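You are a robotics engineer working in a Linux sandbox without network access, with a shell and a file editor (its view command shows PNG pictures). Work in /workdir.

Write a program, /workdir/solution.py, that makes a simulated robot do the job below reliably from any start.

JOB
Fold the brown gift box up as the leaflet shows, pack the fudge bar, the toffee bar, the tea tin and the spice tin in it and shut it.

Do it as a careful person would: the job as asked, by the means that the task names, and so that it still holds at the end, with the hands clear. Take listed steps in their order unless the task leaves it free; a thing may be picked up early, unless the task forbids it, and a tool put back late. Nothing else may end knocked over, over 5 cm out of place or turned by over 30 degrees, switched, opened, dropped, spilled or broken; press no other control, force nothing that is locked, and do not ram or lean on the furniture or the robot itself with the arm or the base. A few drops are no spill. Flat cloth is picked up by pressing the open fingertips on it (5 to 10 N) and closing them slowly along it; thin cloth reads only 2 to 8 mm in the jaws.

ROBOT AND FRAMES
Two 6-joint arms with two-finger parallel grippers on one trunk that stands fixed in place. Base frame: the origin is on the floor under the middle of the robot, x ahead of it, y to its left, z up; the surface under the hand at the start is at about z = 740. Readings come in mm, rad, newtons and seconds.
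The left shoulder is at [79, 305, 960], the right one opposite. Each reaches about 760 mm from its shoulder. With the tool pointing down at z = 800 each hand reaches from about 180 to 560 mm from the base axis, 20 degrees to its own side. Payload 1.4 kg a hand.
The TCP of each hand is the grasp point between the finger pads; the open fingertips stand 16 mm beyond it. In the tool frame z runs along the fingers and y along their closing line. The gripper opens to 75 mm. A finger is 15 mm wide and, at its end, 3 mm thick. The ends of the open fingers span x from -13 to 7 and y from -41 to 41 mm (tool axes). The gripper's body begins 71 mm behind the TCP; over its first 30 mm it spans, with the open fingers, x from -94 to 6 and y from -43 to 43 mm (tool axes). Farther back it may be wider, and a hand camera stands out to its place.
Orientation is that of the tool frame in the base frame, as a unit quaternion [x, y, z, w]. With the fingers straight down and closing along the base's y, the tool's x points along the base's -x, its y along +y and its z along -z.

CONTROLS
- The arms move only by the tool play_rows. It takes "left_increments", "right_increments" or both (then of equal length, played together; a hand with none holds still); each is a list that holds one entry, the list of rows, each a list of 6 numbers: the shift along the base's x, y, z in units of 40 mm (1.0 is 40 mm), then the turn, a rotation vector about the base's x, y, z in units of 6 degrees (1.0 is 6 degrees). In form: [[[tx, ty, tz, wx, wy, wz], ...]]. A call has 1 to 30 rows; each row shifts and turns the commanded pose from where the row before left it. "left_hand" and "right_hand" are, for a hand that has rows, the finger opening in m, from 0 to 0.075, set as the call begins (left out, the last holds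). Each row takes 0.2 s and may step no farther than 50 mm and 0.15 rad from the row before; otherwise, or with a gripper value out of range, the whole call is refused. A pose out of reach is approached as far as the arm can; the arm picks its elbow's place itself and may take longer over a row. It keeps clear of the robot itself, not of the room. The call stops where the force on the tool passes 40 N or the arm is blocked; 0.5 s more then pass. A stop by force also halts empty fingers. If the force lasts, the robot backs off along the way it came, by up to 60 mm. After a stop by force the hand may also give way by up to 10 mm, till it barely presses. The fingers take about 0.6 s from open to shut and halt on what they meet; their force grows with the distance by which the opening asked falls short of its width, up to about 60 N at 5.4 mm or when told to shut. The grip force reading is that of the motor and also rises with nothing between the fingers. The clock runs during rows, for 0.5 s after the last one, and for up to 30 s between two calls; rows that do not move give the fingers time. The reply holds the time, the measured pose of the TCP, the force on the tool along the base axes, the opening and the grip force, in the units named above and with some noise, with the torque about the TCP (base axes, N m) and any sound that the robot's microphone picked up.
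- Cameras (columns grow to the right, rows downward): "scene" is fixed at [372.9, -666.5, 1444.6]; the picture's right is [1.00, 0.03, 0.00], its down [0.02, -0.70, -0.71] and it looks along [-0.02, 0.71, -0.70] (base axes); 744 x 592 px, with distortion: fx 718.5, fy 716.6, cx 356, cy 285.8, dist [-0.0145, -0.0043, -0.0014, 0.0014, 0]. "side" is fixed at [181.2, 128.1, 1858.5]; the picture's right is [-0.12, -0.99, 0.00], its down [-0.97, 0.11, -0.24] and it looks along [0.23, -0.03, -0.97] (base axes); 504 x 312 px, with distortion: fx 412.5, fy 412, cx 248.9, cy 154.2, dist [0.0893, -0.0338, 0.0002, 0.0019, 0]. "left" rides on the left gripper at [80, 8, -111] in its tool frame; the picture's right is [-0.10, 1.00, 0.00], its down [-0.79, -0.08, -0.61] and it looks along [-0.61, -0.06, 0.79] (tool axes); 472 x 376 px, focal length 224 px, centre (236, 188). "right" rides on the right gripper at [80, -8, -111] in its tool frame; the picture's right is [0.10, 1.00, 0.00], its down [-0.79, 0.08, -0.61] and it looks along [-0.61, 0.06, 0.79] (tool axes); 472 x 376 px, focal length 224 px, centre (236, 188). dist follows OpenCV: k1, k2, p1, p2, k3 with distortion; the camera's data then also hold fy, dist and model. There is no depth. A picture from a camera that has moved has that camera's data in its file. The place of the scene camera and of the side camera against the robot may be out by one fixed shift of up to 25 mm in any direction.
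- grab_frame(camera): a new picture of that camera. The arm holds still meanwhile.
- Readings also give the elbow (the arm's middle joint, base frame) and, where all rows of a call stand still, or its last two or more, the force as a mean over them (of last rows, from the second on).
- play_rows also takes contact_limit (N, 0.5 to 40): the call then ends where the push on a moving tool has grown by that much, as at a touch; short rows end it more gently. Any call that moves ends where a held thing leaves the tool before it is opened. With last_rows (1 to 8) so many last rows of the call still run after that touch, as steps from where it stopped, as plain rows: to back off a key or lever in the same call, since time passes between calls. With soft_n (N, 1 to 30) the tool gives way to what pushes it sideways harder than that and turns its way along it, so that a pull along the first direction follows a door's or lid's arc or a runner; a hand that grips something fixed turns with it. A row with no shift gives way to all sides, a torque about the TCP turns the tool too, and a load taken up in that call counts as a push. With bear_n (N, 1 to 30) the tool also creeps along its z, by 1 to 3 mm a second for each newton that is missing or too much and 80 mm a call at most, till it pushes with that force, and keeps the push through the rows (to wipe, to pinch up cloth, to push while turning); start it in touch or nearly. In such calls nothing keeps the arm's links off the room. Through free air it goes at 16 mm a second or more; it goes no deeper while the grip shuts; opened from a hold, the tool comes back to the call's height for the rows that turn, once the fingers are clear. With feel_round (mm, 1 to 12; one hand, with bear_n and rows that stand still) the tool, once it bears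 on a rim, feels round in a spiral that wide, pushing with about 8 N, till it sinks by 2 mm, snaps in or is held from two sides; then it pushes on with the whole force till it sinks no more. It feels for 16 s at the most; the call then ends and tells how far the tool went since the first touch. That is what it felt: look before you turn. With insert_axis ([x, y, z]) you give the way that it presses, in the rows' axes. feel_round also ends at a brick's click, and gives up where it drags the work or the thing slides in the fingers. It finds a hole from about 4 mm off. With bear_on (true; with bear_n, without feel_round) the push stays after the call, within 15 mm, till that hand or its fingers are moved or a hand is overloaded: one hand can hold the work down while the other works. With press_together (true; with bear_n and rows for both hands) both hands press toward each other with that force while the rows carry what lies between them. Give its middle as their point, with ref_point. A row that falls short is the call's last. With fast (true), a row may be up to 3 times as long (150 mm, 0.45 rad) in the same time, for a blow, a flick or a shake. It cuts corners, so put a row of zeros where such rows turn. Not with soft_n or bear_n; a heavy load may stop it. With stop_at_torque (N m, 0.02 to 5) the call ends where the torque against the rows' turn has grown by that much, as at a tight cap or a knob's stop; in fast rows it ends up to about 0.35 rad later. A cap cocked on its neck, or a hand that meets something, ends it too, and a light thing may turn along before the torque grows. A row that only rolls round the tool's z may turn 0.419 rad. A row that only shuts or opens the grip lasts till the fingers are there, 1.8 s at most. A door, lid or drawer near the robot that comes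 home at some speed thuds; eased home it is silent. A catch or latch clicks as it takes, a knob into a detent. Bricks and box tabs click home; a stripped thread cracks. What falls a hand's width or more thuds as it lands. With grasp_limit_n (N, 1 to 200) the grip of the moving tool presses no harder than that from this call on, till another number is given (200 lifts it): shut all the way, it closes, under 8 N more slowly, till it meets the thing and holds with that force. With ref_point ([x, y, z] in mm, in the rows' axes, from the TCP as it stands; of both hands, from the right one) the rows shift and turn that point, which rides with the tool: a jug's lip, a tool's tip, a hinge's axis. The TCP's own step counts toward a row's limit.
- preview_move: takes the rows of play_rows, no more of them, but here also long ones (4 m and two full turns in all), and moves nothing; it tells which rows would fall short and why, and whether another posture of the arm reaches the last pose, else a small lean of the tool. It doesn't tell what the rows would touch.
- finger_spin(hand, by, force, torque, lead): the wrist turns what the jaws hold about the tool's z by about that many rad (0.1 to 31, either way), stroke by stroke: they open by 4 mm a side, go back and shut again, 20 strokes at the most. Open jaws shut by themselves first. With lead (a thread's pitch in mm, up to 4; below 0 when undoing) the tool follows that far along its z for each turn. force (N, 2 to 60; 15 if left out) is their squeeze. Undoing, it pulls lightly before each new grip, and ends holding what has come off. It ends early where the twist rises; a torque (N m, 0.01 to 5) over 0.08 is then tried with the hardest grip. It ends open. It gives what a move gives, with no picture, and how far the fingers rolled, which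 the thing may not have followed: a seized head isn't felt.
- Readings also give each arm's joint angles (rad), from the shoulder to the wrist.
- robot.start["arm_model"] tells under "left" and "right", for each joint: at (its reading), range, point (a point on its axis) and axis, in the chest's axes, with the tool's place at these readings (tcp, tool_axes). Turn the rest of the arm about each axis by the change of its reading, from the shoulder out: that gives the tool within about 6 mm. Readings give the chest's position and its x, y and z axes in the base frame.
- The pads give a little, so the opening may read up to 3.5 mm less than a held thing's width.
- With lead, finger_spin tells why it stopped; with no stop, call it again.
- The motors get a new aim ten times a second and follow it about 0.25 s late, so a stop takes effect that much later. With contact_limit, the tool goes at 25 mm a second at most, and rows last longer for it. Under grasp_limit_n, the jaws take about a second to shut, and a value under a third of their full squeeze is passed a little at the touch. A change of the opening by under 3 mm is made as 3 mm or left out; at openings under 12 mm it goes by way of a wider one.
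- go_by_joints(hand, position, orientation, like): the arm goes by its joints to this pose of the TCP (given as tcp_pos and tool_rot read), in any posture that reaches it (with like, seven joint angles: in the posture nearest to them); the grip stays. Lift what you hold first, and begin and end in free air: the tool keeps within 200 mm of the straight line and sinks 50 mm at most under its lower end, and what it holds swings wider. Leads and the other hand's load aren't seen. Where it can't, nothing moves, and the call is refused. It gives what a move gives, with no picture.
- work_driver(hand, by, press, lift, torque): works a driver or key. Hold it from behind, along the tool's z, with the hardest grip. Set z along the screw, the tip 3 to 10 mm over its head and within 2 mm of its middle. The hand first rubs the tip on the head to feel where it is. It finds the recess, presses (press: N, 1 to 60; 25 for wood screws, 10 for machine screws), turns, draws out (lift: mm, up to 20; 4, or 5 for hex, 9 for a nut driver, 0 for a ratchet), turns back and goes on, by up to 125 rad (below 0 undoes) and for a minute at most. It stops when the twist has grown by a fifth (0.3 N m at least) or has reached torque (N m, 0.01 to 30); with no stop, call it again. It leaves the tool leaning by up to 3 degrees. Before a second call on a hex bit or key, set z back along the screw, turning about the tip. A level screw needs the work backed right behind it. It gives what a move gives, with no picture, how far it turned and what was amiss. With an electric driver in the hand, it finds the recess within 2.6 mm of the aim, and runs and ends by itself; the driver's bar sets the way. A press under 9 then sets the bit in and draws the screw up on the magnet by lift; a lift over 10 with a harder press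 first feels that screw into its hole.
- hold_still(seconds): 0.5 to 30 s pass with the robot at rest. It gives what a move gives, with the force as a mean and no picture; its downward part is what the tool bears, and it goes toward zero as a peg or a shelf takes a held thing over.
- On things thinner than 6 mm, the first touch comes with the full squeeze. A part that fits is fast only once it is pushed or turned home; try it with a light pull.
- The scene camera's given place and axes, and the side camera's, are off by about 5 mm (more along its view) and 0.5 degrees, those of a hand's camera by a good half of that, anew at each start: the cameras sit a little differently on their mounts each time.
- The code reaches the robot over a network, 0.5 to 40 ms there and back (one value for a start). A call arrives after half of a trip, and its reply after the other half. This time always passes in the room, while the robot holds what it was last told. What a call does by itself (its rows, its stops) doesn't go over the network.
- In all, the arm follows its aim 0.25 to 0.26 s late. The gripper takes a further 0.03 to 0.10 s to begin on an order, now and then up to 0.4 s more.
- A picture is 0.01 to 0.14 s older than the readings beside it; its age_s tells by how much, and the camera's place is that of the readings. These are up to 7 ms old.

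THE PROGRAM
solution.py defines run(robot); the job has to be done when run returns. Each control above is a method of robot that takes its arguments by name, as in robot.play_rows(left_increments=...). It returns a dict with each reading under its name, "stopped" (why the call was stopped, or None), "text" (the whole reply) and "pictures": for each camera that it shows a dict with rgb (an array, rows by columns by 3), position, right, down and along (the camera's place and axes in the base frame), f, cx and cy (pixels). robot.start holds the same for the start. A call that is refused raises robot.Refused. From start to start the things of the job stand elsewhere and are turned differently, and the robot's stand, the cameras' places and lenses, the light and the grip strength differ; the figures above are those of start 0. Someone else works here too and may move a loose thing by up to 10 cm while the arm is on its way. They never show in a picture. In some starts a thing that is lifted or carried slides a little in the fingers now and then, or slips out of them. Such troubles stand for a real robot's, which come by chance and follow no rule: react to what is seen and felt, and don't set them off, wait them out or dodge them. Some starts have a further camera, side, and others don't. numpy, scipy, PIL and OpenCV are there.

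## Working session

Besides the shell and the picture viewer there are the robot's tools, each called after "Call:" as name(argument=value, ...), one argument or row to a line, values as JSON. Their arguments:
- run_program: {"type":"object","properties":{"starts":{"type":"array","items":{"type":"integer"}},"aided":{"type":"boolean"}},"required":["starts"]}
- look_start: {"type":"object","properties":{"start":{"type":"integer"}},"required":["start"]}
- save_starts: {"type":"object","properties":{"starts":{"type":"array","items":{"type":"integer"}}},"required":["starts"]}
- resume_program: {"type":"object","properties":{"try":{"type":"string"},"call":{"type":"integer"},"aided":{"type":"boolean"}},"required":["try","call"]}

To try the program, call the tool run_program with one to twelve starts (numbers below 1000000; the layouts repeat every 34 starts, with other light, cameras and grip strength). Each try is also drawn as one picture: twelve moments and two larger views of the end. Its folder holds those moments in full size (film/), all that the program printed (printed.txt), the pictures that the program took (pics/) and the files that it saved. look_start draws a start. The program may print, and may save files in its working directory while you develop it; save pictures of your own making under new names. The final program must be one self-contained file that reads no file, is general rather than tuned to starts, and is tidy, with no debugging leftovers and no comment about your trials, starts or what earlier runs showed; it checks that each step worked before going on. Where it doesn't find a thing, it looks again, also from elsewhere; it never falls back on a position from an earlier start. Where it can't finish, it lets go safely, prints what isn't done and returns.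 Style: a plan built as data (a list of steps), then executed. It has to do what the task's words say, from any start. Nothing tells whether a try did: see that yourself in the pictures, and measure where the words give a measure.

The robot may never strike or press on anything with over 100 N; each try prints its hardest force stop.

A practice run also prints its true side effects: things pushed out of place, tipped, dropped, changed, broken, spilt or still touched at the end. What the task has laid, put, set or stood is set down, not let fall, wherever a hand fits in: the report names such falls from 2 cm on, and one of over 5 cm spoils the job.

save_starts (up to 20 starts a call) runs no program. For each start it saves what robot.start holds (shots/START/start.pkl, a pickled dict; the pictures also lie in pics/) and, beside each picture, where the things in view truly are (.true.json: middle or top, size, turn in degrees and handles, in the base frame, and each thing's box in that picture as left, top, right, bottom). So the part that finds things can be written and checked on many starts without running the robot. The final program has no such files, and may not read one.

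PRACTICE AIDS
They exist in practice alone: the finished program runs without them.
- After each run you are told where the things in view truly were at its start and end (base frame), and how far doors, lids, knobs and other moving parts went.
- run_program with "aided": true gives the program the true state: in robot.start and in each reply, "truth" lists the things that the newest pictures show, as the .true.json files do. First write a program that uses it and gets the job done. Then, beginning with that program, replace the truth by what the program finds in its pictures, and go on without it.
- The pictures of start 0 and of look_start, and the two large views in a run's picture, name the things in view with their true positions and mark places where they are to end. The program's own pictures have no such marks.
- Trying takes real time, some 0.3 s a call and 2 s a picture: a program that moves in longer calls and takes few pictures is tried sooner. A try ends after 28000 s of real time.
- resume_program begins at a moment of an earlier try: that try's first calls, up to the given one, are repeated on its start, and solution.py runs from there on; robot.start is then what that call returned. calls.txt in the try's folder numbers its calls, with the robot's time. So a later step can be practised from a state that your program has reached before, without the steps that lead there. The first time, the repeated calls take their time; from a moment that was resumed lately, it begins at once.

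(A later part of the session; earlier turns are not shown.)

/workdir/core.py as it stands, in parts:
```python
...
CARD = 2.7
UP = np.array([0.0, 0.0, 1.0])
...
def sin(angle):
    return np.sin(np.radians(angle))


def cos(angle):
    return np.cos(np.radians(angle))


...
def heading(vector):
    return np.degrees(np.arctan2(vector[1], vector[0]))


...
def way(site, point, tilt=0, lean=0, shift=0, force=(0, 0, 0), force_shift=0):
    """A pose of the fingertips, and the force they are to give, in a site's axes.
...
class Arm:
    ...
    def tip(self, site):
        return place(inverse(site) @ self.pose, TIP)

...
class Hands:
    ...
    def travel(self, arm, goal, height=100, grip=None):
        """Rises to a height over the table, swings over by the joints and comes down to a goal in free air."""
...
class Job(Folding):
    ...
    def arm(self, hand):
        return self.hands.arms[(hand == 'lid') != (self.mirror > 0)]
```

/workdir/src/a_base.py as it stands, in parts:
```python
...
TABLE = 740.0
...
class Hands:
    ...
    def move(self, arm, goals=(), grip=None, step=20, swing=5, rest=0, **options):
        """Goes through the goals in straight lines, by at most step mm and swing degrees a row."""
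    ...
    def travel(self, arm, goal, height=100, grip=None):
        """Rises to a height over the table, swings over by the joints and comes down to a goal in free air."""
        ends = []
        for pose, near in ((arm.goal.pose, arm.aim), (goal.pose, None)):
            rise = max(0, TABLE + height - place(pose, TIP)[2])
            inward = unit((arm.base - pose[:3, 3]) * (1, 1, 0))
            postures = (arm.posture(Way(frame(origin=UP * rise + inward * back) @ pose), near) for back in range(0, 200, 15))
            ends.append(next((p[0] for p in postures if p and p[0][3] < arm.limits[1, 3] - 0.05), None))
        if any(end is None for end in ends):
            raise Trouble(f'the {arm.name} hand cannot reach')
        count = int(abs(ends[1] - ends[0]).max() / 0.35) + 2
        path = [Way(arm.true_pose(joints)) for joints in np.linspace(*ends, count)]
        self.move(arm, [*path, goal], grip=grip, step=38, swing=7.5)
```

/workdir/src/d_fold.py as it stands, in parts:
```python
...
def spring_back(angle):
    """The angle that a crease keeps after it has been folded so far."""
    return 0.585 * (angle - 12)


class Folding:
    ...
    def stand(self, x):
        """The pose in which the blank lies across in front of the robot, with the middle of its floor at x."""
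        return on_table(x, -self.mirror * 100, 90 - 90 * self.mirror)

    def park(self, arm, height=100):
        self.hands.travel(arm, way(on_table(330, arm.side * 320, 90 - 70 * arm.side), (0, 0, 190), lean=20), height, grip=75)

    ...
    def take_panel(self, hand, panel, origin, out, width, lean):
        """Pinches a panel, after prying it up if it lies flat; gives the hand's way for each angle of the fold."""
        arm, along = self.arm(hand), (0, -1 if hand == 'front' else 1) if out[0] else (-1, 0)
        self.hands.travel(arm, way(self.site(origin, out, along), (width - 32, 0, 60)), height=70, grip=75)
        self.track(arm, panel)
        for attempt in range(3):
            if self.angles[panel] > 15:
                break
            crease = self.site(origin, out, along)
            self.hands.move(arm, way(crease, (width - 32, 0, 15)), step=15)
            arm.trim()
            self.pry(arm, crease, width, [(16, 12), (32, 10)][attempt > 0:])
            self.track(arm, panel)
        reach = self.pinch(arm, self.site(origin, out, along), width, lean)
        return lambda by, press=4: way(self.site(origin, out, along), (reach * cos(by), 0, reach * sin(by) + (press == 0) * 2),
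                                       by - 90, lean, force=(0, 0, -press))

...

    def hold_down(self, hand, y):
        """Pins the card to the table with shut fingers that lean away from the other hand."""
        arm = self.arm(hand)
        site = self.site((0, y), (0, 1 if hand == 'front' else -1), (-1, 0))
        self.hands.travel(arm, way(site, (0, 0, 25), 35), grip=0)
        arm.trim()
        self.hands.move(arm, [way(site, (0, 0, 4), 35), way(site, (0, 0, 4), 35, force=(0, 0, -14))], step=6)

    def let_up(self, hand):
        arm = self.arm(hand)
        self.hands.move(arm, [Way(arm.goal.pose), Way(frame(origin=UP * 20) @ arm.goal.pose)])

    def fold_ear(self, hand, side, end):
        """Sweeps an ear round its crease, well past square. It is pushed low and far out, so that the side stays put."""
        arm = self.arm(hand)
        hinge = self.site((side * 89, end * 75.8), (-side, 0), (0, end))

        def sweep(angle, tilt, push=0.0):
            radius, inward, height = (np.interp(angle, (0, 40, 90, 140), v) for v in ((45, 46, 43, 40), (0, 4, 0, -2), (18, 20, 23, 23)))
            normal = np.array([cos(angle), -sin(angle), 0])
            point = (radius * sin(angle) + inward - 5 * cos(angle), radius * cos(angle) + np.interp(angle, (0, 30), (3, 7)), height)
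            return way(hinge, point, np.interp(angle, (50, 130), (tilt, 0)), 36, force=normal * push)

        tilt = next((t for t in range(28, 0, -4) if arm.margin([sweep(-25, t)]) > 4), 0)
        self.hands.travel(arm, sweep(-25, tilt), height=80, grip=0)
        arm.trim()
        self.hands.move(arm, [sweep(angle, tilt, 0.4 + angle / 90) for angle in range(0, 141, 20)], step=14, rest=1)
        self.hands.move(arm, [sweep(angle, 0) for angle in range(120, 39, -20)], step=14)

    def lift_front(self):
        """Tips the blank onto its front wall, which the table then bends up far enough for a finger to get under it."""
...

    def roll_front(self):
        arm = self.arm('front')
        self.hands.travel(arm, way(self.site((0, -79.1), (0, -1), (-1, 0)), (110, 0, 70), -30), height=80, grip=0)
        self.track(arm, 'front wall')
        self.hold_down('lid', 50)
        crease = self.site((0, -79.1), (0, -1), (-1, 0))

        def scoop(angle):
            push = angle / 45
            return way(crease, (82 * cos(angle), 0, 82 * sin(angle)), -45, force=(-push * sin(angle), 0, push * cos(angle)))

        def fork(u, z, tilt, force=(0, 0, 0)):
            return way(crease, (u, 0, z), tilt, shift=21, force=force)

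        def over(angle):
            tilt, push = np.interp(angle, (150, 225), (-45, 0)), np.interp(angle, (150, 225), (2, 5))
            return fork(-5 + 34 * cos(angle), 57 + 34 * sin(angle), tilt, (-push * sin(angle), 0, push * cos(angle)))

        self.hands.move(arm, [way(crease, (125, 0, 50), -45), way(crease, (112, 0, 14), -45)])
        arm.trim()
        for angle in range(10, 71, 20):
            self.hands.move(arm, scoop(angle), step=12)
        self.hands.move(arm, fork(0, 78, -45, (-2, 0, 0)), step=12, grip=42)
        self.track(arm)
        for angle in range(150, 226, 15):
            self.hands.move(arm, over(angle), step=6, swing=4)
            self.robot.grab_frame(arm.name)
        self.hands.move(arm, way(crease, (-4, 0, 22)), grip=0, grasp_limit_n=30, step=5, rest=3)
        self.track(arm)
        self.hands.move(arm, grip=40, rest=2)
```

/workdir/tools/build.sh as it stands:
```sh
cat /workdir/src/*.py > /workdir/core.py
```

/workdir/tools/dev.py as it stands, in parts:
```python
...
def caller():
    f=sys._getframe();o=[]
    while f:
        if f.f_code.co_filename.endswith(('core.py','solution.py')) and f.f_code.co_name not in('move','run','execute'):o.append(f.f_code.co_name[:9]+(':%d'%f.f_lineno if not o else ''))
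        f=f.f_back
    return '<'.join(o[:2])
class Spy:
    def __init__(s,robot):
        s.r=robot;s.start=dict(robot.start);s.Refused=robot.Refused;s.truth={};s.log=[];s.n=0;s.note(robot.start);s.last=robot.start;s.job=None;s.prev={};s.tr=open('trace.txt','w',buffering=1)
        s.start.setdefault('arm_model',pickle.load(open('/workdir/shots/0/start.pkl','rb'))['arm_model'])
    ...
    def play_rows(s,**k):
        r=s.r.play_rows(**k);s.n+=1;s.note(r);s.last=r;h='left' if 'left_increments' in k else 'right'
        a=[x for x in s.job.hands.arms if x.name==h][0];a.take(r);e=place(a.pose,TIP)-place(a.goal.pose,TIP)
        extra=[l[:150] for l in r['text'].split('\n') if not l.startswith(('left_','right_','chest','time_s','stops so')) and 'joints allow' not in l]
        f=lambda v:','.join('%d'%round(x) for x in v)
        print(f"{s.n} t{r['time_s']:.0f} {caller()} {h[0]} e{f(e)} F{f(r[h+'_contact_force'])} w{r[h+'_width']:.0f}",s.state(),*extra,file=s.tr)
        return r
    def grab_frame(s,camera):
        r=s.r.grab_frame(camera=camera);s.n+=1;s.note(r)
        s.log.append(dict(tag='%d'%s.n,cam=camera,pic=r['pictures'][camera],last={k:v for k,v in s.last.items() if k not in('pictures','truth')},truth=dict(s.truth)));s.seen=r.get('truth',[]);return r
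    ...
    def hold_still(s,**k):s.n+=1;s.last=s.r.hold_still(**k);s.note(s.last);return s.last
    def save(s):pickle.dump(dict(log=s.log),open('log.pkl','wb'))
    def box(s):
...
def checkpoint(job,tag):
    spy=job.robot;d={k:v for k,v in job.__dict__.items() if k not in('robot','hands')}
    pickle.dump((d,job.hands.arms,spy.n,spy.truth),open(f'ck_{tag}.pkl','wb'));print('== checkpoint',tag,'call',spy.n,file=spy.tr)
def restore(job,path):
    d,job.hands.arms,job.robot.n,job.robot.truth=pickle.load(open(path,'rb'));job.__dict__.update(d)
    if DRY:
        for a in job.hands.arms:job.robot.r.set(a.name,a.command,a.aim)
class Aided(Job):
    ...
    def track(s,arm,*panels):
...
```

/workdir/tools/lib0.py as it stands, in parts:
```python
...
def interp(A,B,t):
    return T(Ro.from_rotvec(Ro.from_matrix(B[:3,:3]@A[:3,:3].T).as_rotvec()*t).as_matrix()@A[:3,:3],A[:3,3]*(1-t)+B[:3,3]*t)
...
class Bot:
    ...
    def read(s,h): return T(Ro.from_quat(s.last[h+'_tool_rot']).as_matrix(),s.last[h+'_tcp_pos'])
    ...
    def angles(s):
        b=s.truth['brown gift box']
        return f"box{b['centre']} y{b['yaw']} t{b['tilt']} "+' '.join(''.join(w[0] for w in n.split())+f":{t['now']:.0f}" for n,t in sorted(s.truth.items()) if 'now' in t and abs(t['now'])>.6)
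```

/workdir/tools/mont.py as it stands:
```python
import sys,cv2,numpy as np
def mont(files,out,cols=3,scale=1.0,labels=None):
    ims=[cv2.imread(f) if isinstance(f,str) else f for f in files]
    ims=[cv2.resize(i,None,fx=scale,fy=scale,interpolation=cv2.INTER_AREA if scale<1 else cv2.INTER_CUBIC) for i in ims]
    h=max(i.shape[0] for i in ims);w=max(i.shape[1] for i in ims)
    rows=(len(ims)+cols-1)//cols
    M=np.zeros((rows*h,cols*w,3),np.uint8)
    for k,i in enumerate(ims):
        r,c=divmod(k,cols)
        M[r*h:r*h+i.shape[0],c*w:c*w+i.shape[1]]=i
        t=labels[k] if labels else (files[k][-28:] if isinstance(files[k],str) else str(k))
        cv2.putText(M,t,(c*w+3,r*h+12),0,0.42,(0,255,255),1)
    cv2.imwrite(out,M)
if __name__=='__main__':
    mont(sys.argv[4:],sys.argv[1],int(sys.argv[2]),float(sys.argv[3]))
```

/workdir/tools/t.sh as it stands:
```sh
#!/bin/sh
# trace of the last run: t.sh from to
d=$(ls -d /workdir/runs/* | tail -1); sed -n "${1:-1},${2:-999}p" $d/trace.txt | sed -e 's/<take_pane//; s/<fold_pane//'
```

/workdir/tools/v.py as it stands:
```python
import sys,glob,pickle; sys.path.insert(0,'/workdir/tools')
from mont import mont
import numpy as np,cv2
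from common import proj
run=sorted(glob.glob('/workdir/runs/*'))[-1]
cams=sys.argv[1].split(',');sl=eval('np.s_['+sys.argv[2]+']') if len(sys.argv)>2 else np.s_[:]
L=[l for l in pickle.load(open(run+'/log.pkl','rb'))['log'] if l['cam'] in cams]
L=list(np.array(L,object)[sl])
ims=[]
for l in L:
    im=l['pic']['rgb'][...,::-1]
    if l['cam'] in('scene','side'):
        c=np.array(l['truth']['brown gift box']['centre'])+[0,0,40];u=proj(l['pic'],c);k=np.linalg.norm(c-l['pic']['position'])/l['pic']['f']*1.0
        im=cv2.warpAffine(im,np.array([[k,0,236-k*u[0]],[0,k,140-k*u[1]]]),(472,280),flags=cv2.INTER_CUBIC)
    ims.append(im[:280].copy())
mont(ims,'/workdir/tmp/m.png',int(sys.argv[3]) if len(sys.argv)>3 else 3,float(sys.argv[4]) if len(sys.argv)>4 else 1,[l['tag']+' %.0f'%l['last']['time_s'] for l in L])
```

```bash
cd /workdir; python - <<'E'
import re
s=open('src/d_fold.py').read()
s=re.sub(r" +arm\.trim\(\)\n","",s)
open('src/d_fold.py','w').write(s)
s=open('src/a_base.py').read()
s=s.replace("""        self.move(arm, [*path, goal], grip=grip, step=38, swing=7.5)""","""        if grip is not None and abs(grip - arm.width) > 4 and arm.goal.pose[2, 3] < TABLE + 80:
            self.move(arm, path.pop(0), step=38, swing=7.5)
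        self.move(arm, [*path, goal], grip=grip, step=38, swing=7.5)""")
open('src/a_base.py','w').write(s)
s=open('tools/dev.py').read()
s=s.replace("        extra=[l[:150]","        s.errs.append((h,a.aim,a.joints,a.sense,a.bias,a.goal.wrench,caller()))\n        extra=[l[:150]").replace("s.log=[];","s.log=[];s.errs=[];").replace("dict(log=s.log)","dict(log=s.log,errs=s.errs)")
s=s.replace("job.__dict__.update(d)\n","job.__dict__.update(d)\n    for a in job.hands.arms:a.bias=np.zeros(6)\n")
open('tools/dev.py','w').write(s)
E
cat > solution.py <<'E'
import sys; sys.path.insert(0,'/workdir/tools')
from dev import *
def run(robot):
    j=Aided(robot)
    try:
        restore(j,'/workdir/runs/029_start13/ck_d.pkl')
        j.roll_front();j.let_up('lid');j.park(j.arm('front'));j.track(j.arm('front'));checkpoint(j,'e')
    finally:j.robot.save()
E
sh tools/build.sh; python tools/dry.py 13 2>&1 | tail
```

```text
time 32
```

Call:
resume_program(
  try="029_start13",
  call=136,
  aided=true,
)

```text
start 13: the program ran to its end; ended at 215 s after 39 calls; force stops 0; side effects: none; picture: runs/030_start13/film.png
truly, at the start (base frame, mm): brown gift box middle [456.0, 40.0, 741.0], turned -44.0 degrees; fudge bar middle [650.0, 379.0, 751.0], turned 25.0 degrees; brown gift box inside top [457.0, 41.0, 743.0], turned -44.0 degrees; toffee bar middle [365.0, -286.0, 751.0], turned 74.0 degrees; tea tin middle [437.0, 303.0, 751.0], turned -140.0 degrees; spice tin middle [550.0, -225.0, 751.0], turned 171.0 degrees; brown gift box inner wall middle [343.0, -77.0, 741.0], turned to -0.0 degrees (shut 90.0, open 0.0); brown gift box wall top middle [363.0, -57.0, 741.0], turned to -0.0 degrees (shut 90.0, open 0.0); brown gift box front wall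 middle [383.0, -36.0, 741.0], turned to -0.0 degrees (shut 90.0, open 0.0); brown gift box right front ear middle [462.0, -112.0, 741.0], turned to -0.0 degrees (shut 90.0, open 0.0); brown gift box left front ear middle [304.0, 40.0, 741.0], turned to -0.0 degrees (shut 90.0, open 0.0); brown gift box left side middle [377.0, 116.0, 741.0], turned to -0.0 degrees (shut 90.0, open 0.0); brown gift box right side middle [535.0, -36.0, 741.0], turned to -0.0 degrees (shut 90.0, open 0.0); brown gift box left back ear middle [449.0, 191.0, 741.0], turned to 0.0 degrees (shut 90.0, open 0.0); brown gift box back wall middle [528.0, 115.0, 741.0], turned to -0.0 degrees (shut 90.0, open 0.0); brown gift box left lid wing middle [528.0, 258.0, 741.0], turned to 0.0 degrees (shut 90.0, open 0.0)
truly, at the end (base frame, mm): brown gift box middle [400.0, -60.0, 742.0], turned -4.0 degrees; fudge bar middle [650.0, 379.0, 751.0], turned 25.0 degrees; brown gift box inside top [400.0, -59.0, 743.0], turned -4.0 degrees; toffee bar middle [365.0, -329.0, 751.0], turned 92.0 degrees; tea tin middle [434.0, 304.0, 751.0], turned -145.0 degrees; spice tin middle [550.0, -225.0, 751.0], turned 171.0 degrees; brown gift box left side middle [309.0, -54.0, 766.0], turned to 72.8 degrees (shut 90.0, open 0.0); brown gift box left back ear middle [340.0, 32.0, 773.0], turned to 65.0 degrees (shut 90.0, open 0.0); brown gift box back wall middle [408.0, 44.0, 742.0], turned to -0.0 degrees (shut 90.0, open 0.0); brown gift box left front ear middle [330.0, -138.0, 774.0], turned to 75.9 degrees (shut 90.0, open 0.0); brown gift box right back ear middle [472.0, 22.0, 773.0], turned to 65.1 degrees (shut 90.0, open 0.0); brown gift box right side middle [491.0, -67.0, 766.0], turned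 to 73.9 degrees (shut 90.0, open 0.0); brown gift box front wall middle [393.0, -154.0, 762.0], turned to 54.5 degrees (shut 90.0, open 0.0); brown gift box right front ear middle [457.0, -142.0, 774.0], turned to 87.3 degrees (shut 90.0, open 0.0); brown gift box wall top middle [392.0, -169.0, 787.0], turned to 38.3 degrees (shut 90.0, open 0.0); brown gift box inner wall middle [392.0, -167.0, 815.0], turned to 1.5 degrees (shut 90.0, open 0.0)
truly, parts that move: brown gift box inner wall turns from 90 (shut) to 0 (open) degrees: -0 at the start, -0 to 11.2 on the way, 1.5 at the end; brown gift box wall top turns from 90 (shut) to 0 (open) degrees: -0 at the start, -0.1 to 71.2 on the way, 38.3 at the end; brown gift box front wall turns from 90 (shut) to 0 (open) degrees: -0 at the start, -0.1 to 96.9 on the way, 54.5 at the end; brown gift box right front ear turns from 90 (shut) to 0 (open) degrees: -0 at the start, -1 to 151.5 on the way, 87.3 at the end; brown gift box left front ear turns from 90 (shut) to 0 (open) degrees: -0 at the start, -1.2 to 132.9 on the way, 75.9 at the end; brown gift box left side turns from 90 (shut) to 0 (open) degrees: -0 at the start, -0 to 87.6 on the way, 72.8 at the end; brown gift box right side turns from 90 (shut) to 0 (open) degrees: -0 at the start, -0 to 82.7 on the way, 73.9 at the end; brown gift box left back ear turns from 90 (shut) to 0 (open) degrees: 0 at the start, -1.3 to 135.9 on the way, 65 at the end
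```

```bash
cd /workdir; sh tools/t.sh;  python tools/v.py right 0:12 3 0.9
```

```text
137 t183 travel:283<roll_fron r e-1,-1,2 F0,0,-1 w40 B:(383,-101,742,0,0) fw:20 lbe:68 lfe:67 ls:73 rbe:71 rfe:71 rs:64
138 t187 travel:284<roll_fron r e0,-1,-1 F0,0,2 w0 
   look 
142 t190 travel:284<hold_down l e-1,0,1 F-2,1,4 w0 rs:66
143 t192 hold_down:381<roll_fron l e-5,4,-5 F-1,0,14 w0 B:(399,-110,741,-3,0) rbe:64 rs:83
144 t194 roll_fron:431 r e-1,2,4 F-2,0,3 w0 
145 t195 roll_fron:433 r e-1,-2,-1 F2,-6,-2 w0 fw:26
146 t196 roll_fron:433 r e-3,0,-2 F2,-2,-2 w0 fw:37 iw:4 rfe:76 wt:4
147 t197 roll_fron:433 r e-3,0,-2 F2,-1,-1 w0 B:(399,-110,744,-3,1) bw:2 fw:50 lfe:71 ls:69 rfe:80
148 t198 roll_fron:433 r e-2,-1,-4 F3,-4,-1 w0 fw:69 lfe:80 ls:66 rfe:85
149 t199 roll_fron:434 r e-2,-1,-1 F-2,-2,3 w41 fw:91 lfe:93 rfe:94 wt:7
   look 
153 t201 roll_fron:437 r e-1,-15,-5 F0,-9,2 w41 fw:96 iw:11 lfe:114 ls:68 rfe:149 rs:81 wt:36
155 t202 roll_fron:437 r e-1,-17,-3 F2,-8,2 w41 B:(399,-110,741,-3,0) bw:0 lfe:119 ls:71 wt:47
157 t204 roll_fron:437 r e-1,-18,3 F-2,-7,6 w41 lfe:124 ls:74 wt:55
159 t205 roll_fron:437 r e-1,-16,9 F0,-7,12 w41 lfe:127 ls:76 rfe:152 wt:58
161 t206 roll_fron:437 r e-1,-14,17 F-3,-4,14 w41 rfe:150
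163 t207 roll_fron:437 r e0,-9,23 F-2,-3,18 w42 rfe:148 wt:60
165 t209 roll_fron:439 r e1,12,31 F0,-1,19 w0 fw:94 iw:9 lfe:130 ls:81 rfe:129 wt:70
   look 
169 t210 roll_fron:441 r e0,-4,31 F-1,-3,20 w40 
170 t211 let_up:385 l e-7,3,-1 F-1,2,-2 w0 lbe:65
171 t212 travel:283<park r e0,-3,0 F3,1,-2 w40 B:(400,-61,742,-4,0) fw:60 iw:2 lfe:78 ls:73 rfe:88 rs:74 wt:39
172 t215 travel:284<park r e-2,1,1 F4,0,0 w75 fw:54 lfe:76
   look 
== checkpoint e call 175
```

View /workdir/tmp/m.png

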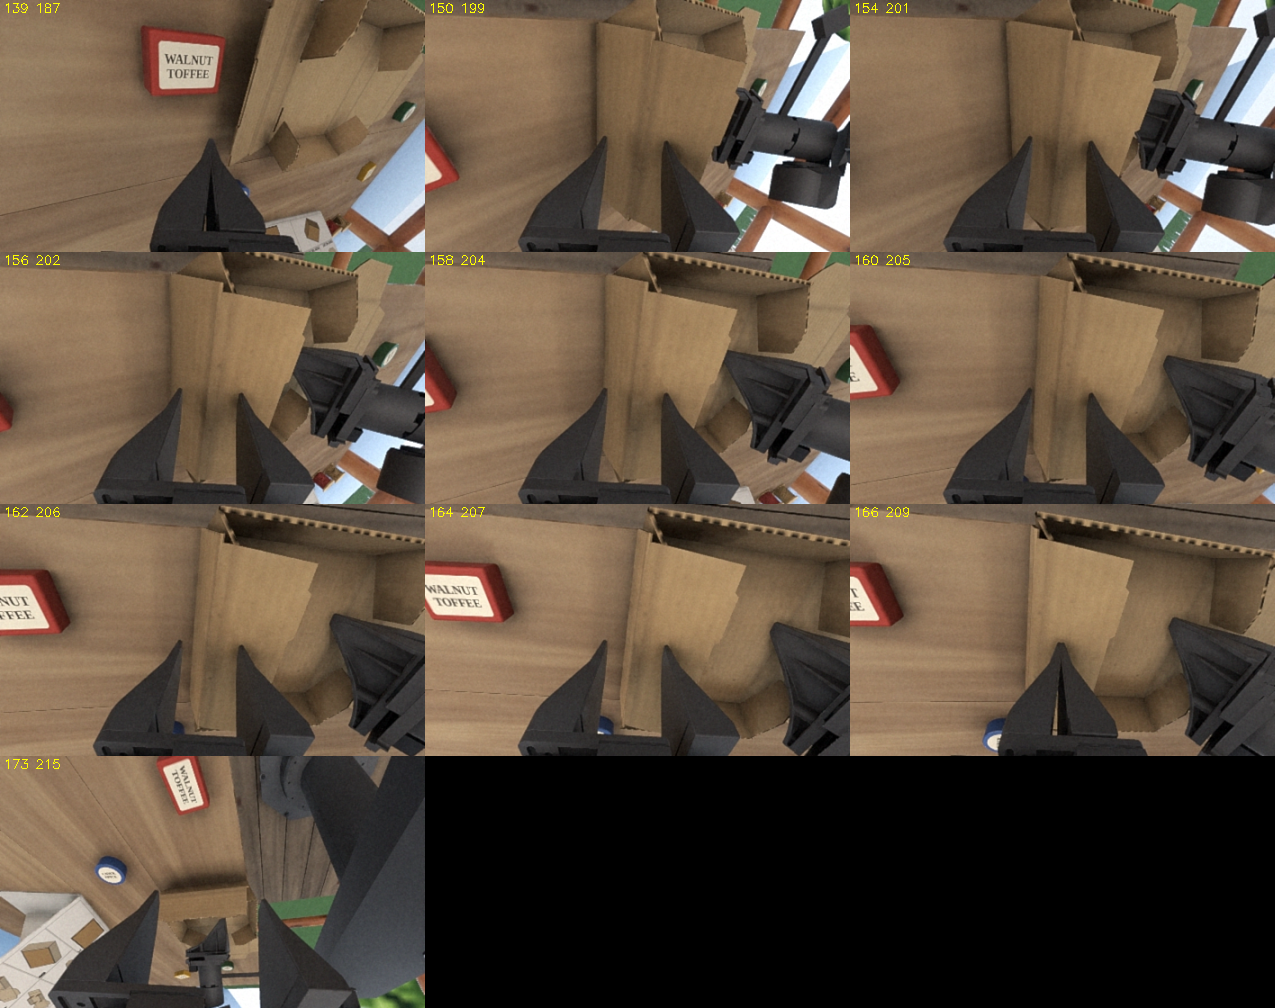

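```bash
cd /workdir
python - <<'E'
s=open('src/d_fold.py').read()
a=s.index("    def hold_down(");b=s.index("    def let_up(")
s=s[:a]+'''    def hold_down(self, hand, y, tilt=30, lean=15):
        """Pins the card to the table with shut fingers that lean away from the other hand."""
        arm = self.arm(hand)
        site = self.site((0, y), (0, 1 if hand == 'front' else -1), (-1, 0))
        self.hands.travel(arm, way(site, (0, 0, 25), tilt, lean), height=80, grip=0)
        self.hands.move(arm, [way(site, (0, 0, 5), tilt, lean, force=(0, 0, -press)) for press in (0, 16)], step=8)

    def crease_over(self, hand, panel, origin, out, width, angle, lean):
        """Presses a raised panel over with the fingertips until it has reached an angle."""
        arm, radius = self.arm(hand), width - 14
        crease = self.site(origin, out, (0, -1 if hand == 'front' else 1) if out[0] else (-1, 0))
        lift = CARD + 7 * sin(lean)

        def against(by, push=0.0):
            normal = np.array([-sin(by), 0, cos(by)])
            point = radius * np.array([cos(by), 0, sin(by)]) - CARD * normal + (3, 0, lift)
            return way(crease, point, lean=lean, force=normal * push)

        def reached():
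            u, _, z = arm.tip(crease) - (3, 0, lift)
            return heading((u, z)) % 360 + np.degrees(CARD / np.hypot(u, z))

        rest = self.angles[panel]
        self.hands.travel(arm, way(crease, (width * cos(rest) + 16, 0, radius), lean=lean), height=70, grip=0)
        self.hands.move(arm, [against(by, (by - rest) * 0.06) for by in np.linspace(85, angle - 8, 5)], step=8, rest=1)
        push = (angle - 8 - rest) * 0.06
        for _ in range(6):
            print('   reached', round(reached()), round(push, 1), file=self.robot.tr)
            if reached() > angle - 2:
                break
            push += max(0.8, (angle - reached()) * 0.25)
            self.hands.move(arm, against(angle - 8, push), rest=1)
        self.hands.move(arm, [against(by) for by in (135, 110, 85)], step=12)
        self.angles[panel] = spring_back(angle)

'''+s[b:]
a=s.index("    def roll_front(")
s=s[:a]+'''    def roll_front(self):
        arm = self.arm('front')
        self.hands.travel(arm, way(self.site((0, -79.1), (0, -1), (-1, 0)), (110, 0, 70), -30), height=80, grip=0)
        self.track(arm, 'front wall')
        self.hold_down('lid', 5)
        crease = self.site((0, -79.1), (0, -1), (-1, 0))

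        def ray(angle):
            return np.array([cos(angle), 0, sin(angle)])

        def scoop(angle):
            return way(crease, 88 * ray(angle), np.interp(angle, (40, 80), (-45, -30)), force=ray(angle + 90) * angle / 35)

        def over(bend, opening=50):
            point = UP * 53.7 + 6.7 * ray(90 + bend / 2) + 34 * ray(90 + bend) + CARD * ray(bend)
            return way(crease, point, np.interp(bend, (100, 150), (-30, 0)), shift=opening / 2, force=ray(180 + bend) * (2.5 + bend / 30))

        self.hands.move(arm, [way(crease, (125, 0, 50), -45), way(crease, (112, 0, 14), -45)])
        self.hands.move(arm, [scoop(angle) for angle in range(10, 71, 20)] + [over(0, 0)], step=12)
        self.track(arm)
        for bend in range(25, 151, 25):
            self.hands.move(arm, over(bend, 50 * (bend > 40)), step=6, swing=4, grip=50 * (bend > 40))
            self.robot.grab_frame(arm.name)
        self.hands.move(arm, way(crease, (-4, 0, 20)), grip=0, grasp_limit_n=30, step=5, rest=3)
        self.track(arm)
        self.hands.move(arm, grip=40, rest=2)
'''
s=s.replace("hinge = self.site((side * 89,","hinge = self.site((side * 86,").replace("(0, 40, 90, 140), v) for v in ((45, 46, 43, 40), (0, 4, 0, -2)","(0, 40, 90, 140), v) for v in ((45, 46, 43, 40), (0, 2, 0, -2)")
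s=s.replace("for angle in range(0, 141, 20)], step=14, rest=1)","for angle in range(0, 155, 22)], step=14, rest=1)").replace("range(120, 39, -20)","range(130, 59, -23)")
s=s.replace("""        self.track(arm, panel)
        self.box = self.stand(folded_at)
        path""","""        path""")
open('src/d_fold.py','w').write(s)
E
cat > solution.py <<'E'
import sys; sys.path.insert(0,'/workdir/tools')
from dev import *
def run(robot):
    j=Aided(robot)
    try:
        restore(j,'/workdir/runs/027_start13/ck_b.pkl')
        j.hands.travel(j.arm('front'),way(j.site((110,-40),(1,0),(0,-1)),(0,0,70),lean=30),70)
        j.hold_down('lid',55,25,20)
        j.crease_over('front','far side',(84,-30),(1,0),51.4,160,30)
        j.crease_over('front','near side',(-84,-30),(-1,0),51.4,160,30)
        for s in(-1,1):j.fold_ear('front',s,-1)
        j.let_up('lid');j.hands.travel(j.arm('lid'),way(j.site((0,140),(1,0),(0,1)),(0,0,80),lean=30),70)
        j.hold_down('front',-10)
        for s in(1,-1):j.fold_ear('lid',s,1)
        j.park(j.arm('lid'));j.let_up('front');checkpoint(j,'c')
        j.lift_front();checkpoint(j,'d');j.roll_front();j.park(j.arm('front'));j.let_up('lid');j.track(j.arm('front'));checkpoint(j,'e')
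    finally:j.robot.save()
E
sh tools/build.sh; python tools/dry.py 13 2>&1 | tail -20
```

```text
WARN travel:284<fold_ear joint 4 right J4
WARN travel:284<fold_ear chest 24 left body
time 114
```

Call:
resume_program(
  try="027_start13",
  call=103,
  aided=true,
)

```text
start 13: the program crashed; ended at 186 s after 36 calls; force stops 1, the hardest at 49 N; side effects: giftbox is still touched; giftbox left back ear is still touched; picture: runs/031_start13/film.png
truly, at the start (base frame, mm): brown gift box middle [456.0, 40.0, 741.0], turned -44.0 degrees; fudge bar middle [650.0, 379.0, 751.0], turned 25.0 degrees; brown gift box inside top [457.0, 41.0, 743.0], turned -44.0 degrees; toffee bar middle [365.0, -286.0, 751.0], turned 74.0 degrees; tea tin middle [437.0, 303.0, 751.0], turned -140.0 degrees; spice tin middle [550.0, -225.0, 751.0], turned 171.0 degrees; brown gift box inner wall middle [343.0, -77.0, 741.0], turned to -0.0 degrees (shut 90.0, open 0.0); brown gift box wall top middle [363.0, -57.0, 741.0], turned to -0.0 degrees (shut 90.0, open 0.0); brown gift box front wall middle [383.0, -36.0, 741.0], turned to -0.0 degrees (shut 90.0, open 0.0); brown gift box right front ear middle [462.0, -112.0, 741.0], turned to -0.0 degrees (shut 90.0, open 0.0); brown gift box left front ear middle [304.0, 40.0, 741.0], turned to -0.0 degrees (shut 90.0, open 0.0); brown gift box left side middle [377.0, 116.0, 741.0], turned to -0.0 degrees (shut 90.0, open 0.0); brown gift box right side middle [535.0, -36.0, 741.0], turned to -0.0 degrees (shut 90.0, open 0.0); brown gift box left back ear middle [449.0, 191.0, 741.0], turned to 0.0 degrees (shut 90.0, open 0.0); brown gift box back wall middle [528.0, 115.0, 741.0], turned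 to -0.0 degrees (shut 90.0, open 0.0); brown gift box left lid wing middle [528.0, 258.0, 741.0], turned to 0.0 degrees (shut 90.0, open 0.0)
truly, at the end (base frame, mm): brown gift box middle [388.0, -101.0, 742.0], turned 0.0 degrees; fudge bar middle [650.0, 379.0, 751.0], turned 25.0 degrees; brown gift box inside top [388.0, -99.0, 744.0], turned 0.0 degrees; toffee bar middle [364.0, -325.0, 751.0], turned 92.0 degrees; tea tin middle [434.0, 304.0, 751.0], turned -145.0 degrees; spice tin middle [550.0, -225.0, 751.0], turned 171.0 degrees; brown gift box left back ear middle [294.0, 4.0, 765.0], turned to -6.9 degrees (shut 90.0, open 0.0); brown gift box front wall middle [387.0, -205.0, 743.0], turned to 0.1 degrees (shut 90.0, open 0.0); brown gift box left front ear middle [323.0, -181.0, 776.0], turned to 79.3 degrees (shut 90.0, open 0.0); brown gift box left side middle [296.0, -100.0, 767.0], turned to 72.7 degrees (shut 90.0, open 0.0); brown gift box left lid wing middle [290.0, 107.0, 742.0], turned to 0.0 degrees (shut 90.0, open 0.0); brown gift box right front ear middle [456.0, -182.0, 778.0], turned to 78.6 degrees (shut 90.0, open 0.0); brown gift box right side middle [482.0, -101.0, 766.0], turned to 65.8 degrees (shut 90.0, open 0.0); brown gift box wall top middle [387.0, -234.0, 744.0], turned to 0.5 degrees (shut 90.0, open 0.0); brown gift box back wall middle [389.0, 4.0, 741.0], turned to 0.6 degrees (shut 90.0, open 0.0); brown gift box right back ear middle [457.0, -20.0, 776.0], turned to 79.0 degrees (shut 90.0, open 0.0)
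truly, parts that move: brown gift box inner wall turns from 90 (shut) to 0 (open) degrees: -0 at the start, -0 to 0.3 on the way, 0.3 at the end; brown gift box wall top turns from 90 (shut) to 0 (open) degrees: -0 at the start, -0 to 0.5 on the way, 0.5 at the end; brown gift box front wall turns from 90 (shut) to 0 (open) degrees: -0 at the start, -0 to 0.1 on the way, 0.1 at the end; brown gift box right front ear turns from 90 (shut) to 0 (open) degrees: -0 at the start, -7.6 to 153.6 on the way, 78.6 at the end; brown gift box left front ear turns from 90 (shut) to 0 (open) degrees: -0 at the start, -27.5 to 155.6 on the way, 79.3 at the end; brown gift box left side turns from 90 (shut) to 0 (open) degrees: -0 at the start, -0 to 146.3 on the way, 72.7 at the end; brown gift box right side turns from 90 (shut) to 0 (open) degrees: -0 at the start, -0 to 138.3 on the way, 65.8 at the end; brown gift box left back ear turns from 90 (shut) to 0 (open) degrees: 0 at the start, -27.4 to 0 on the way, -6.9 at the end
Traceback (most recent call last):
  File "solution.py", line 14, in run
    for s in(1,-1):j.fold_ear('lid',s,1)
                   ~~~~~~~~~~^^^^^^^^^^^
  File "/workdir/core.py", line 425, in fold_ear
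    self.hands.travel(arm, sweep(-25, tilt), height=80, grip=0)
    ~~~~~~~~~~~~~~~~~^^^^^^^^^^^^^^^^^^^^^^^^^^^^^^^^^^^^^^^^^^
  File "/workdir/core.py", line 284, in travel
    self.move(arm, [*path, goal], grip=grip, step=38, swing=7.5)
    ~~~~~~~~~^^^^^^^^^^^^^^^^^^^^^^^^^^^^^^^^^^^^^^^^^^^^^^^^^^^
  File "/workdir/core.py", line 257, in move
    raise Trouble(f'the {arm.name} hand was held up')
core.Trouble: the left hand was held up
```

```bash
cd /workdir; sh tools/t.sh
```

```text
104 t116 travel:284 r e-3,-1,-3 F4,1,0 w40 B:(386,-98,742,0,0) ls:72 rs:74
105 t120 travel:284<hold_down l e-3,0,2 F0,0,3 w0 
106 t122 hold_down:379 l e-6,3,-4 F-2,3,21 w0 
107 t123 travel:284<crease_ov r e-1,-1,1 F-3,-1,2 w0 
108 t126 crease_ov:398 r e5,-1,-1 F4,-1,2 w0 rs:134
   reached 149 4.5
109 t127 crease_ov:405 r e4,-1,-2 F6,-1,4 w0 rbe:-2 rfe:-2
   reached 152 7.2
110 t128 crease_ov:405 r e4,-1,-3 F5,0,5 w0 rs:136
   reached 154 9.1
111 t128 crease_ov:405 r e3,-1,-4 F4,-1,6 w0 rbe:-4 rfe:-4
   reached 155 10.7
112 t129 crease_ov:405 r e3,-1,-4 F6,0,7 w0 
   reached 156 11.9
113 t130 crease_ov:405 r e2,-1,-4 F5,0,8 w0 rbe:-6 rfe:-6 rs:138
   reached 157 12.9
114 t131 crease_ov:405 r e2,-1,-5 F4,-1,8 w0 rbe:-8 rfe:-8
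115 t133 crease_ov:406 r e-1,0,0 F-4,-1,0 w0 rbe:-1 rfe:-1 rs:83
116 t135 travel:284<crease_ov r e0,0,0 F1,-2,3 w0 rs:79
117 t138 crease_ov:398 r e-7,0,2 F-7,-1,7 w0 lbe:-6 lfe:-6 ls:137
   reached 143 4.8
118 t139 crease_ov:405 r e-5,-1,0 F-8,-2,11 w0 lbe:-10 lfe:-10 ls:140
   reached 147 9.0
119 t140 crease_ov:405 r e-5,-1,0 F-6,0,10 w0 lbe:-15 lfe:-15 ls:142
   reached 149 12.3
120 t141 crease_ov:405 r e-4,-1,-1 F-6,0,11 w0 lbe:-17 lfe:-17
   reached 151 15.0
121 t142 crease_ov:405 r e-3,-2,-2 F-8,-1,12 w0 lbe:-21 lfe:-21 ls:144
   reached 153 17.4
122 t143 crease_ov:405 r e-3,-2,-3 F-8,1,12 w0 lbe:-25 lfe:-25
   reached 154 19.2
123 t144 crease_ov:405 r e-2,-2,-3 F-8,0,11 w0 lbe:-27 lfe:-28 ls:146
124 t146 crease_ov:406 r e-1,0,0 F3,1,-1 w0 lbe:-10 lfe:-10 ls:89
125 t148 travel:284<fold_ear r e-1,-1,0 F0,-1,4 w0 ls:85
126 t152 fold_ear:426 r e-10,1,0 F3,-1,-1 w0 lfe:156 ls:76
127 t154 fold_ear:427 r e-3,0,-1 F2,0,-2 w0 lfe:79
128 t156 travel:284<fold_ear r e1,1,2 F-7,1,1 w0 
129 t160 fold_ear:426 r e7,2,5 F-4,-1,1 w0 rfe:154 rs:65
130 t162 fold_ear:427 r e0,1,1 F-4,1,2 w0 rfe:79
131 t163 let_up:411 l e-4,0,-6 F0,1,-3 w0 B:(387,-100,742,0,0)
132 t168 travel:284 l e-2,1,-3 F-1,-1,-1 w0 
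133 t172 travel:284<hold_down r e-1,0,1 F-1,0,2 w0 
134 t174 hold_down:379 r e-4,-3,-4 F1,-1,17 w0 
135 t176 travel:284<fold_ear l e1,1,0 F-1,0,2 w0 
136 t180 fold_ear:426 l e8,-1,6 F-4,3,1 w0 rbe:155
137 t182 fold_ear:427 l e-5,3,-5 F1,-2,-1 w0 rbe:79
138 t185 travel:284<fold_ear l e2,0,25 F0,1,0 w0 lbe:-7 ls:73 stopped in row 12 (left hand): the force on the tool passed its limit at 49 N (the readings are from after the stop); the commanded pose is now the me
```

```bash
cd /workdir
cat > solution.py <<'E'
import sys; sys.path.insert(0,'/workdir/tools')
from dev import *
def run(robot):
    j=Aided(robot)
    try:
        restore(j,'/workdir/runs/029_start13/ck_d.pkl')
        j.roll_front();j.park(j.arm('front'));j.let_up('lid');j.track(j.arm('front'));checkpoint(j,'e')
    finally:j.robot.save()
E
python tools/dry.py 13 2>&1 | tail
```

```text
time 31
```

Call:
resume_program(
  try="029_start13",
  call=136,
  aided=true,
)

```text
start 13: the program ran to its end; ended at 213 s after 35 calls; force stops 0; side effects: none; picture: runs/032_start13/film.png
truly, at the start (base frame, mm): brown gift box middle [456.0, 40.0, 741.0], turned -44.0 degrees; fudge bar middle [650.0, 379.0, 751.0], turned 25.0 degrees; brown gift box inside top [457.0, 41.0, 743.0], turned -44.0 degrees; toffee bar middle [365.0, -286.0, 751.0], turned 74.0 degrees; tea tin middle [437.0, 303.0, 751.0], turned -140.0 degrees; spice tin middle [550.0, -225.0, 751.0], turned 171.0 degrees; brown gift box inner wall middle [343.0, -77.0, 741.0], turned to -0.0 degrees (shut 90.0, open 0.0); brown gift box wall top middle [363.0, -57.0, 741.0], turned to -0.0 degrees (shut 90.0, open 0.0); brown gift box front wall middle [383.0, -36.0, 741.0], turned to -0.0 degrees (shut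 90.0, open 0.0); brown gift box right front ear middle [462.0, -112.0, 741.0], turned to -0.0 degrees (shut 90.0, open 0.0); brown gift box left front ear middle [304.0, 40.0, 741.0], turned to -0.0 degrees (shut 90.0, open 0.0); brown gift box left side middle [377.0, 116.0, 741.0], turned to -0.0 degrees (shut 90.0, open 0.0); brown gift box right side middle [535.0, -36.0, 741.0], turned to -0.0 degrees (shut 90.0, open 0.0); brown gift box left back ear middle [449.0, 191.0, 741.0], turned to 0.0 degrees (shut 90.0, open 0.0); brown gift box back wall middle [528.0, 115.0, 741.0], turned to -0.0 degrees (shut 90.0, open 0.0); brown gift box left lid wing middle [528.0, 258.0, 741.0], turned to 0.0 degrees (shut 90.0, open 0.0)
truly, at the end (base frame, mm): brown gift box middle [383.0, -101.0, 742.0], turned 0.0 degrees; fudge bar middle [650.0, 379.0, 751.0], turned 25.0 degrees; brown gift box inside top [383.0, -99.0, 743.0], turned 0.0 degrees; toffee bar middle [365.0, -329.0, 751.0], turned 92.0 degrees; tea tin middle [434.0, 304.0, 751.0], turned -145.0 degrees; spice tin middle [550.0, -225.0, 751.0], turned 171.0 degrees; brown gift box left side middle [288.0, -100.0, 765.0], turned to 65.3 degrees (shut 90.0, open 0.0); brown gift box left back ear middle [313.0, -14.0, 776.0], turned to 67.9 degrees (shut 90.0, open 0.0); brown gift box back wall middle [384.0, 4.0, 742.0], turned to 0.1 degrees (shut 90.0, open 0.0); brown gift box right back ear middle [454.0, -17.0, 776.0], turned to 71.4 degrees (shut 90.0, open 0.0); brown gift box right side middle [478.0, -102.0, 765.0], turned to 64.3 degrees (shut 90.0, open 0.0); brown gift box front wall middle [382.0, -198.0, 760.0], turned to 45.1 degrees (shut 90.0, open 0.0); brown gift box left front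 ear middle [312.0, -188.0, 776.0], turned to 67.0 degrees (shut 90.0, open 0.0); brown gift box right front ear middle [452.0, -186.0, 777.0], turned to 71.4 degrees (shut 90.0, open 0.0); brown gift box wall top middle [382.0, -218.0, 780.0], turned to 1.1 degrees (shut 90.0, open 0.0); brown gift box inner wall middle [382.0, -238.0, 801.0], turned to 1.2 degrees (shut 90.0, open 0.0)
truly, parts that move: brown gift box inner wall turns from 90 (shut) to 0 (open) degrees: -0 at the start, -0 to 8.3 on the way, 1.2 at the end; brown gift box wall top turns from 90 (shut) to 0 (open) degrees: -0 at the start, -0 to 9.1 on the way, 1.1 at the end; brown gift box front wall turns from 90 (shut) to 0 (open) degrees: -0 at the start, -0 to 94.4 on the way, 45.1 at the end; brown gift box right front ear turns from 90 (shut) to 0 (open) degrees: -0 at the start, -0 to 99.6 on the way, 71.4 at the end; brown gift box left front ear turns from 90 (shut) to 0 (open) degrees: -0 at the start, -0 to 100.2 on the way, 67 at the end; brown gift box left side turns from 90 (shut) to 0 (open) degrees: -0 at the start, -0 to 73.1 on the way, 65.3 at the end; brown gift box right side turns from 90 (shut) to 0 (open) degrees: -0 at the start, -0 to 64.4 on the way, 64.3 at the end; brown gift box left back ear turns from 90 (shut) to 0 (open) degrees: 0 at the start, 0 to 68 on the way, 67.9 at the end
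```

```bash
cd /workdir; sh tools/t.sh;  python tools/v.py right 1:10 3 0.9
```

```text
137 t183 travel:283<roll_fron r e0,-1,1 F1,0,-1 w40 B:(383,-101,742,0,0) fw:20 lbe:68 lfe:67 ls:73 rbe:71 rfe:71 rs:64
138 t187 travel:284<roll_fron r e0,0,-2 F1,0,2 w0 
   look 
142 t191 travel:284<hold_down l e-4,1,1 F0,0,2 w0 
143 t192 hold_down:379<roll_fron l e-5,4,-5 F0,1,18 w0 
144 t194 roll_fron:456 r e-1,2,4 F-1,-2,4 w0 
145 t198 roll_fron:457 r e0,4,-2 F-2,-2,-2 w0 fw:87 iw:4 lfe:88 ls:66 rfe:88 wt:5
   look 
149 t199 roll_fron:460 r e-2,3,-1 F0,-2,0 w0 fw:94 iw:6 lfe:100 rfe:100 wt:7
151 t200 roll_fron:460 r e-4,2,-4 F-1,0,4 w50 fw:75 iw:0 lfe:83 rfe:82 wt:1
153 t201 roll_fron:460 r e-3,-9,6 F-1,-6,13 w49 fw:72 lfe:81 rfe:80
155 t202 roll_fron:460 r e-8,-18,-12 F-2,-2,3 w50 fw:54 iw:2 lfe:71 rfe:72
157 t204 roll_fron:460 r e-7,-27,-13 F-2,-1,1 w50 fw:56
159 t205 roll_fron:460 r e-9,-33,-7 F-4,-1,1 w50 fw:59 lfe:74 wt:3
161 t207 roll_fron:462 r e-5,-20,4 F-1,-4,7 w34 fw:63 iw:8 lfe:76 rfe:76 wt:9
   look 
165 t208 roll_fron:464 r e-4,-17,4 F-2,-4,7 w40 fw:65 iw:6 lfe:78 wt:6
166 t209 travel:283<park r e1,-8,-1 F1,-1,-3 w40 fw:74 iw:3 lfe:82 rfe:82 wt:4
167 t212 travel:284<park r e-1,0,0 F1,1,0 w75 fw:45 iw:1 lfe:67 rfe:71 wt:1
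168 t213 let_up:411 l e-6,4,-6 F0,1,-2 w0 
   look 
== checkpoint e call 171
```

View /workdir/tmp/m.png

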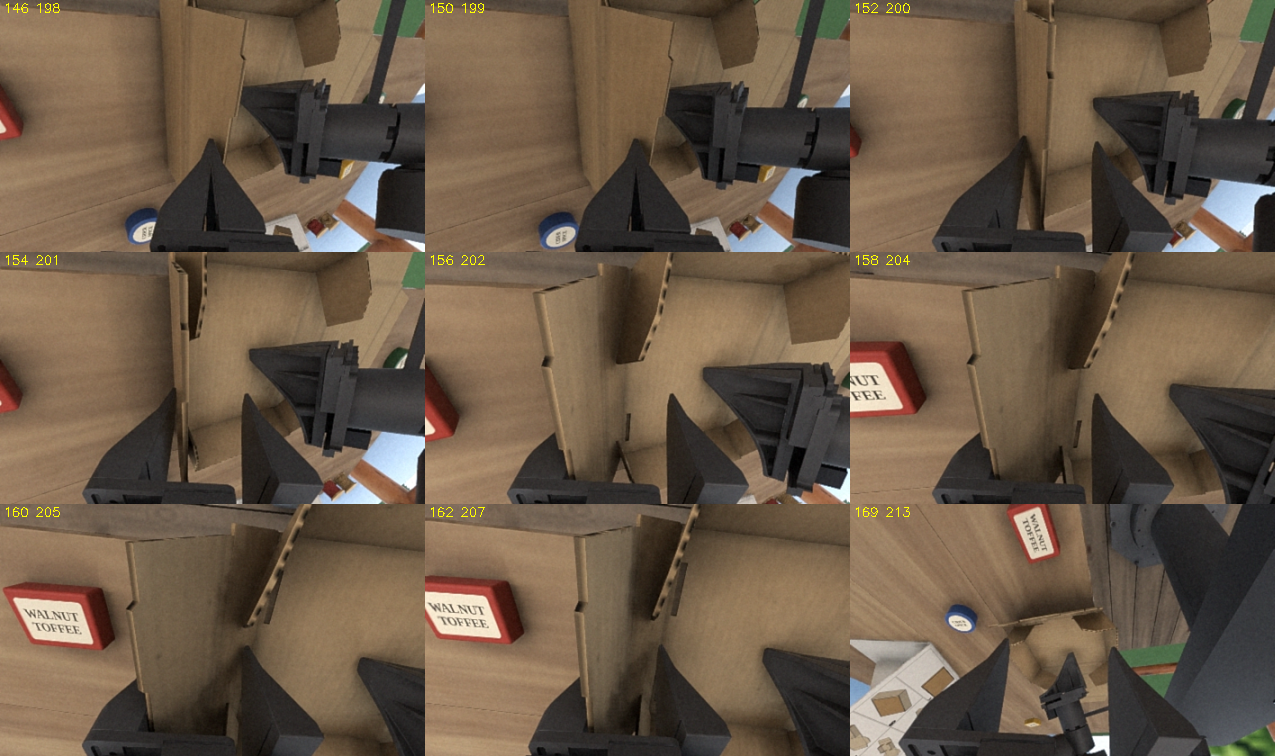

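```bash
cd /workdir; python - <<'E'
s=open('src/d_fold.py').read()
a=s.index("        def scoop(angle):")
s=s[:a]+'''        def fork(point, tilt, force=(0, 0, 0), opening=0):
            return way(crease, point, tilt, shift=opening / 2, force=force)

        def scoop(angle):
            return fork(88 * ray(angle), np.interp(angle, (40, 80), (-45, -30)), ray(angle + 90) * angle / 35)

        def over(bend, wall, push, toward, opening=50):
            point = UP * CARD + 51 * ray(wall) + 6.7 * ray(wall + bend / 2) + 34 * ray(wall + bend) + CARD * ray(wall + bend - 90)
            return fork(point, np.interp(bend, (100, 150), (-30, 0)), ray(toward) * push, opening)

        self.hands.move(arm, [way(crease, (125, 0, 50), -45), way(crease, (112, 0, 14), -45)])
        self.hands.move(arm, [scoop(angle) for angle in range(10, 71, 20)] + [fork((28, 0, 68), -30)], step=12)
        self.hands.move(arm, grip=50, rest=1)
        self.hands.move(arm, over(0, 86, 2, 180))
        self.track(arm)
        for stage in (25, 90, 4, 215), (50, 88, 5, 250), (75, 86, 6, 270), (100, 86, 7, 285), (125, 88, 8, 305), (150, 88, 8, 330):
            self.hands.move(arm, over(*stage), step=6, swing=4)
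            self.robot.grab_frame(arm.name)
        self.hands.move(arm, way(crease, (-4, 0, 20)), grip=0, grasp_limit_n=30, step=5, rest=3)
        self.track(arm)
        self.hands.move(arm, grip=40, rest=2)
'''
open('src/d_fold.py','w').write(s)
E
sh tools/build.sh; python tools/dry.py 13 2>&1 | tail
```

```text
time 32
```

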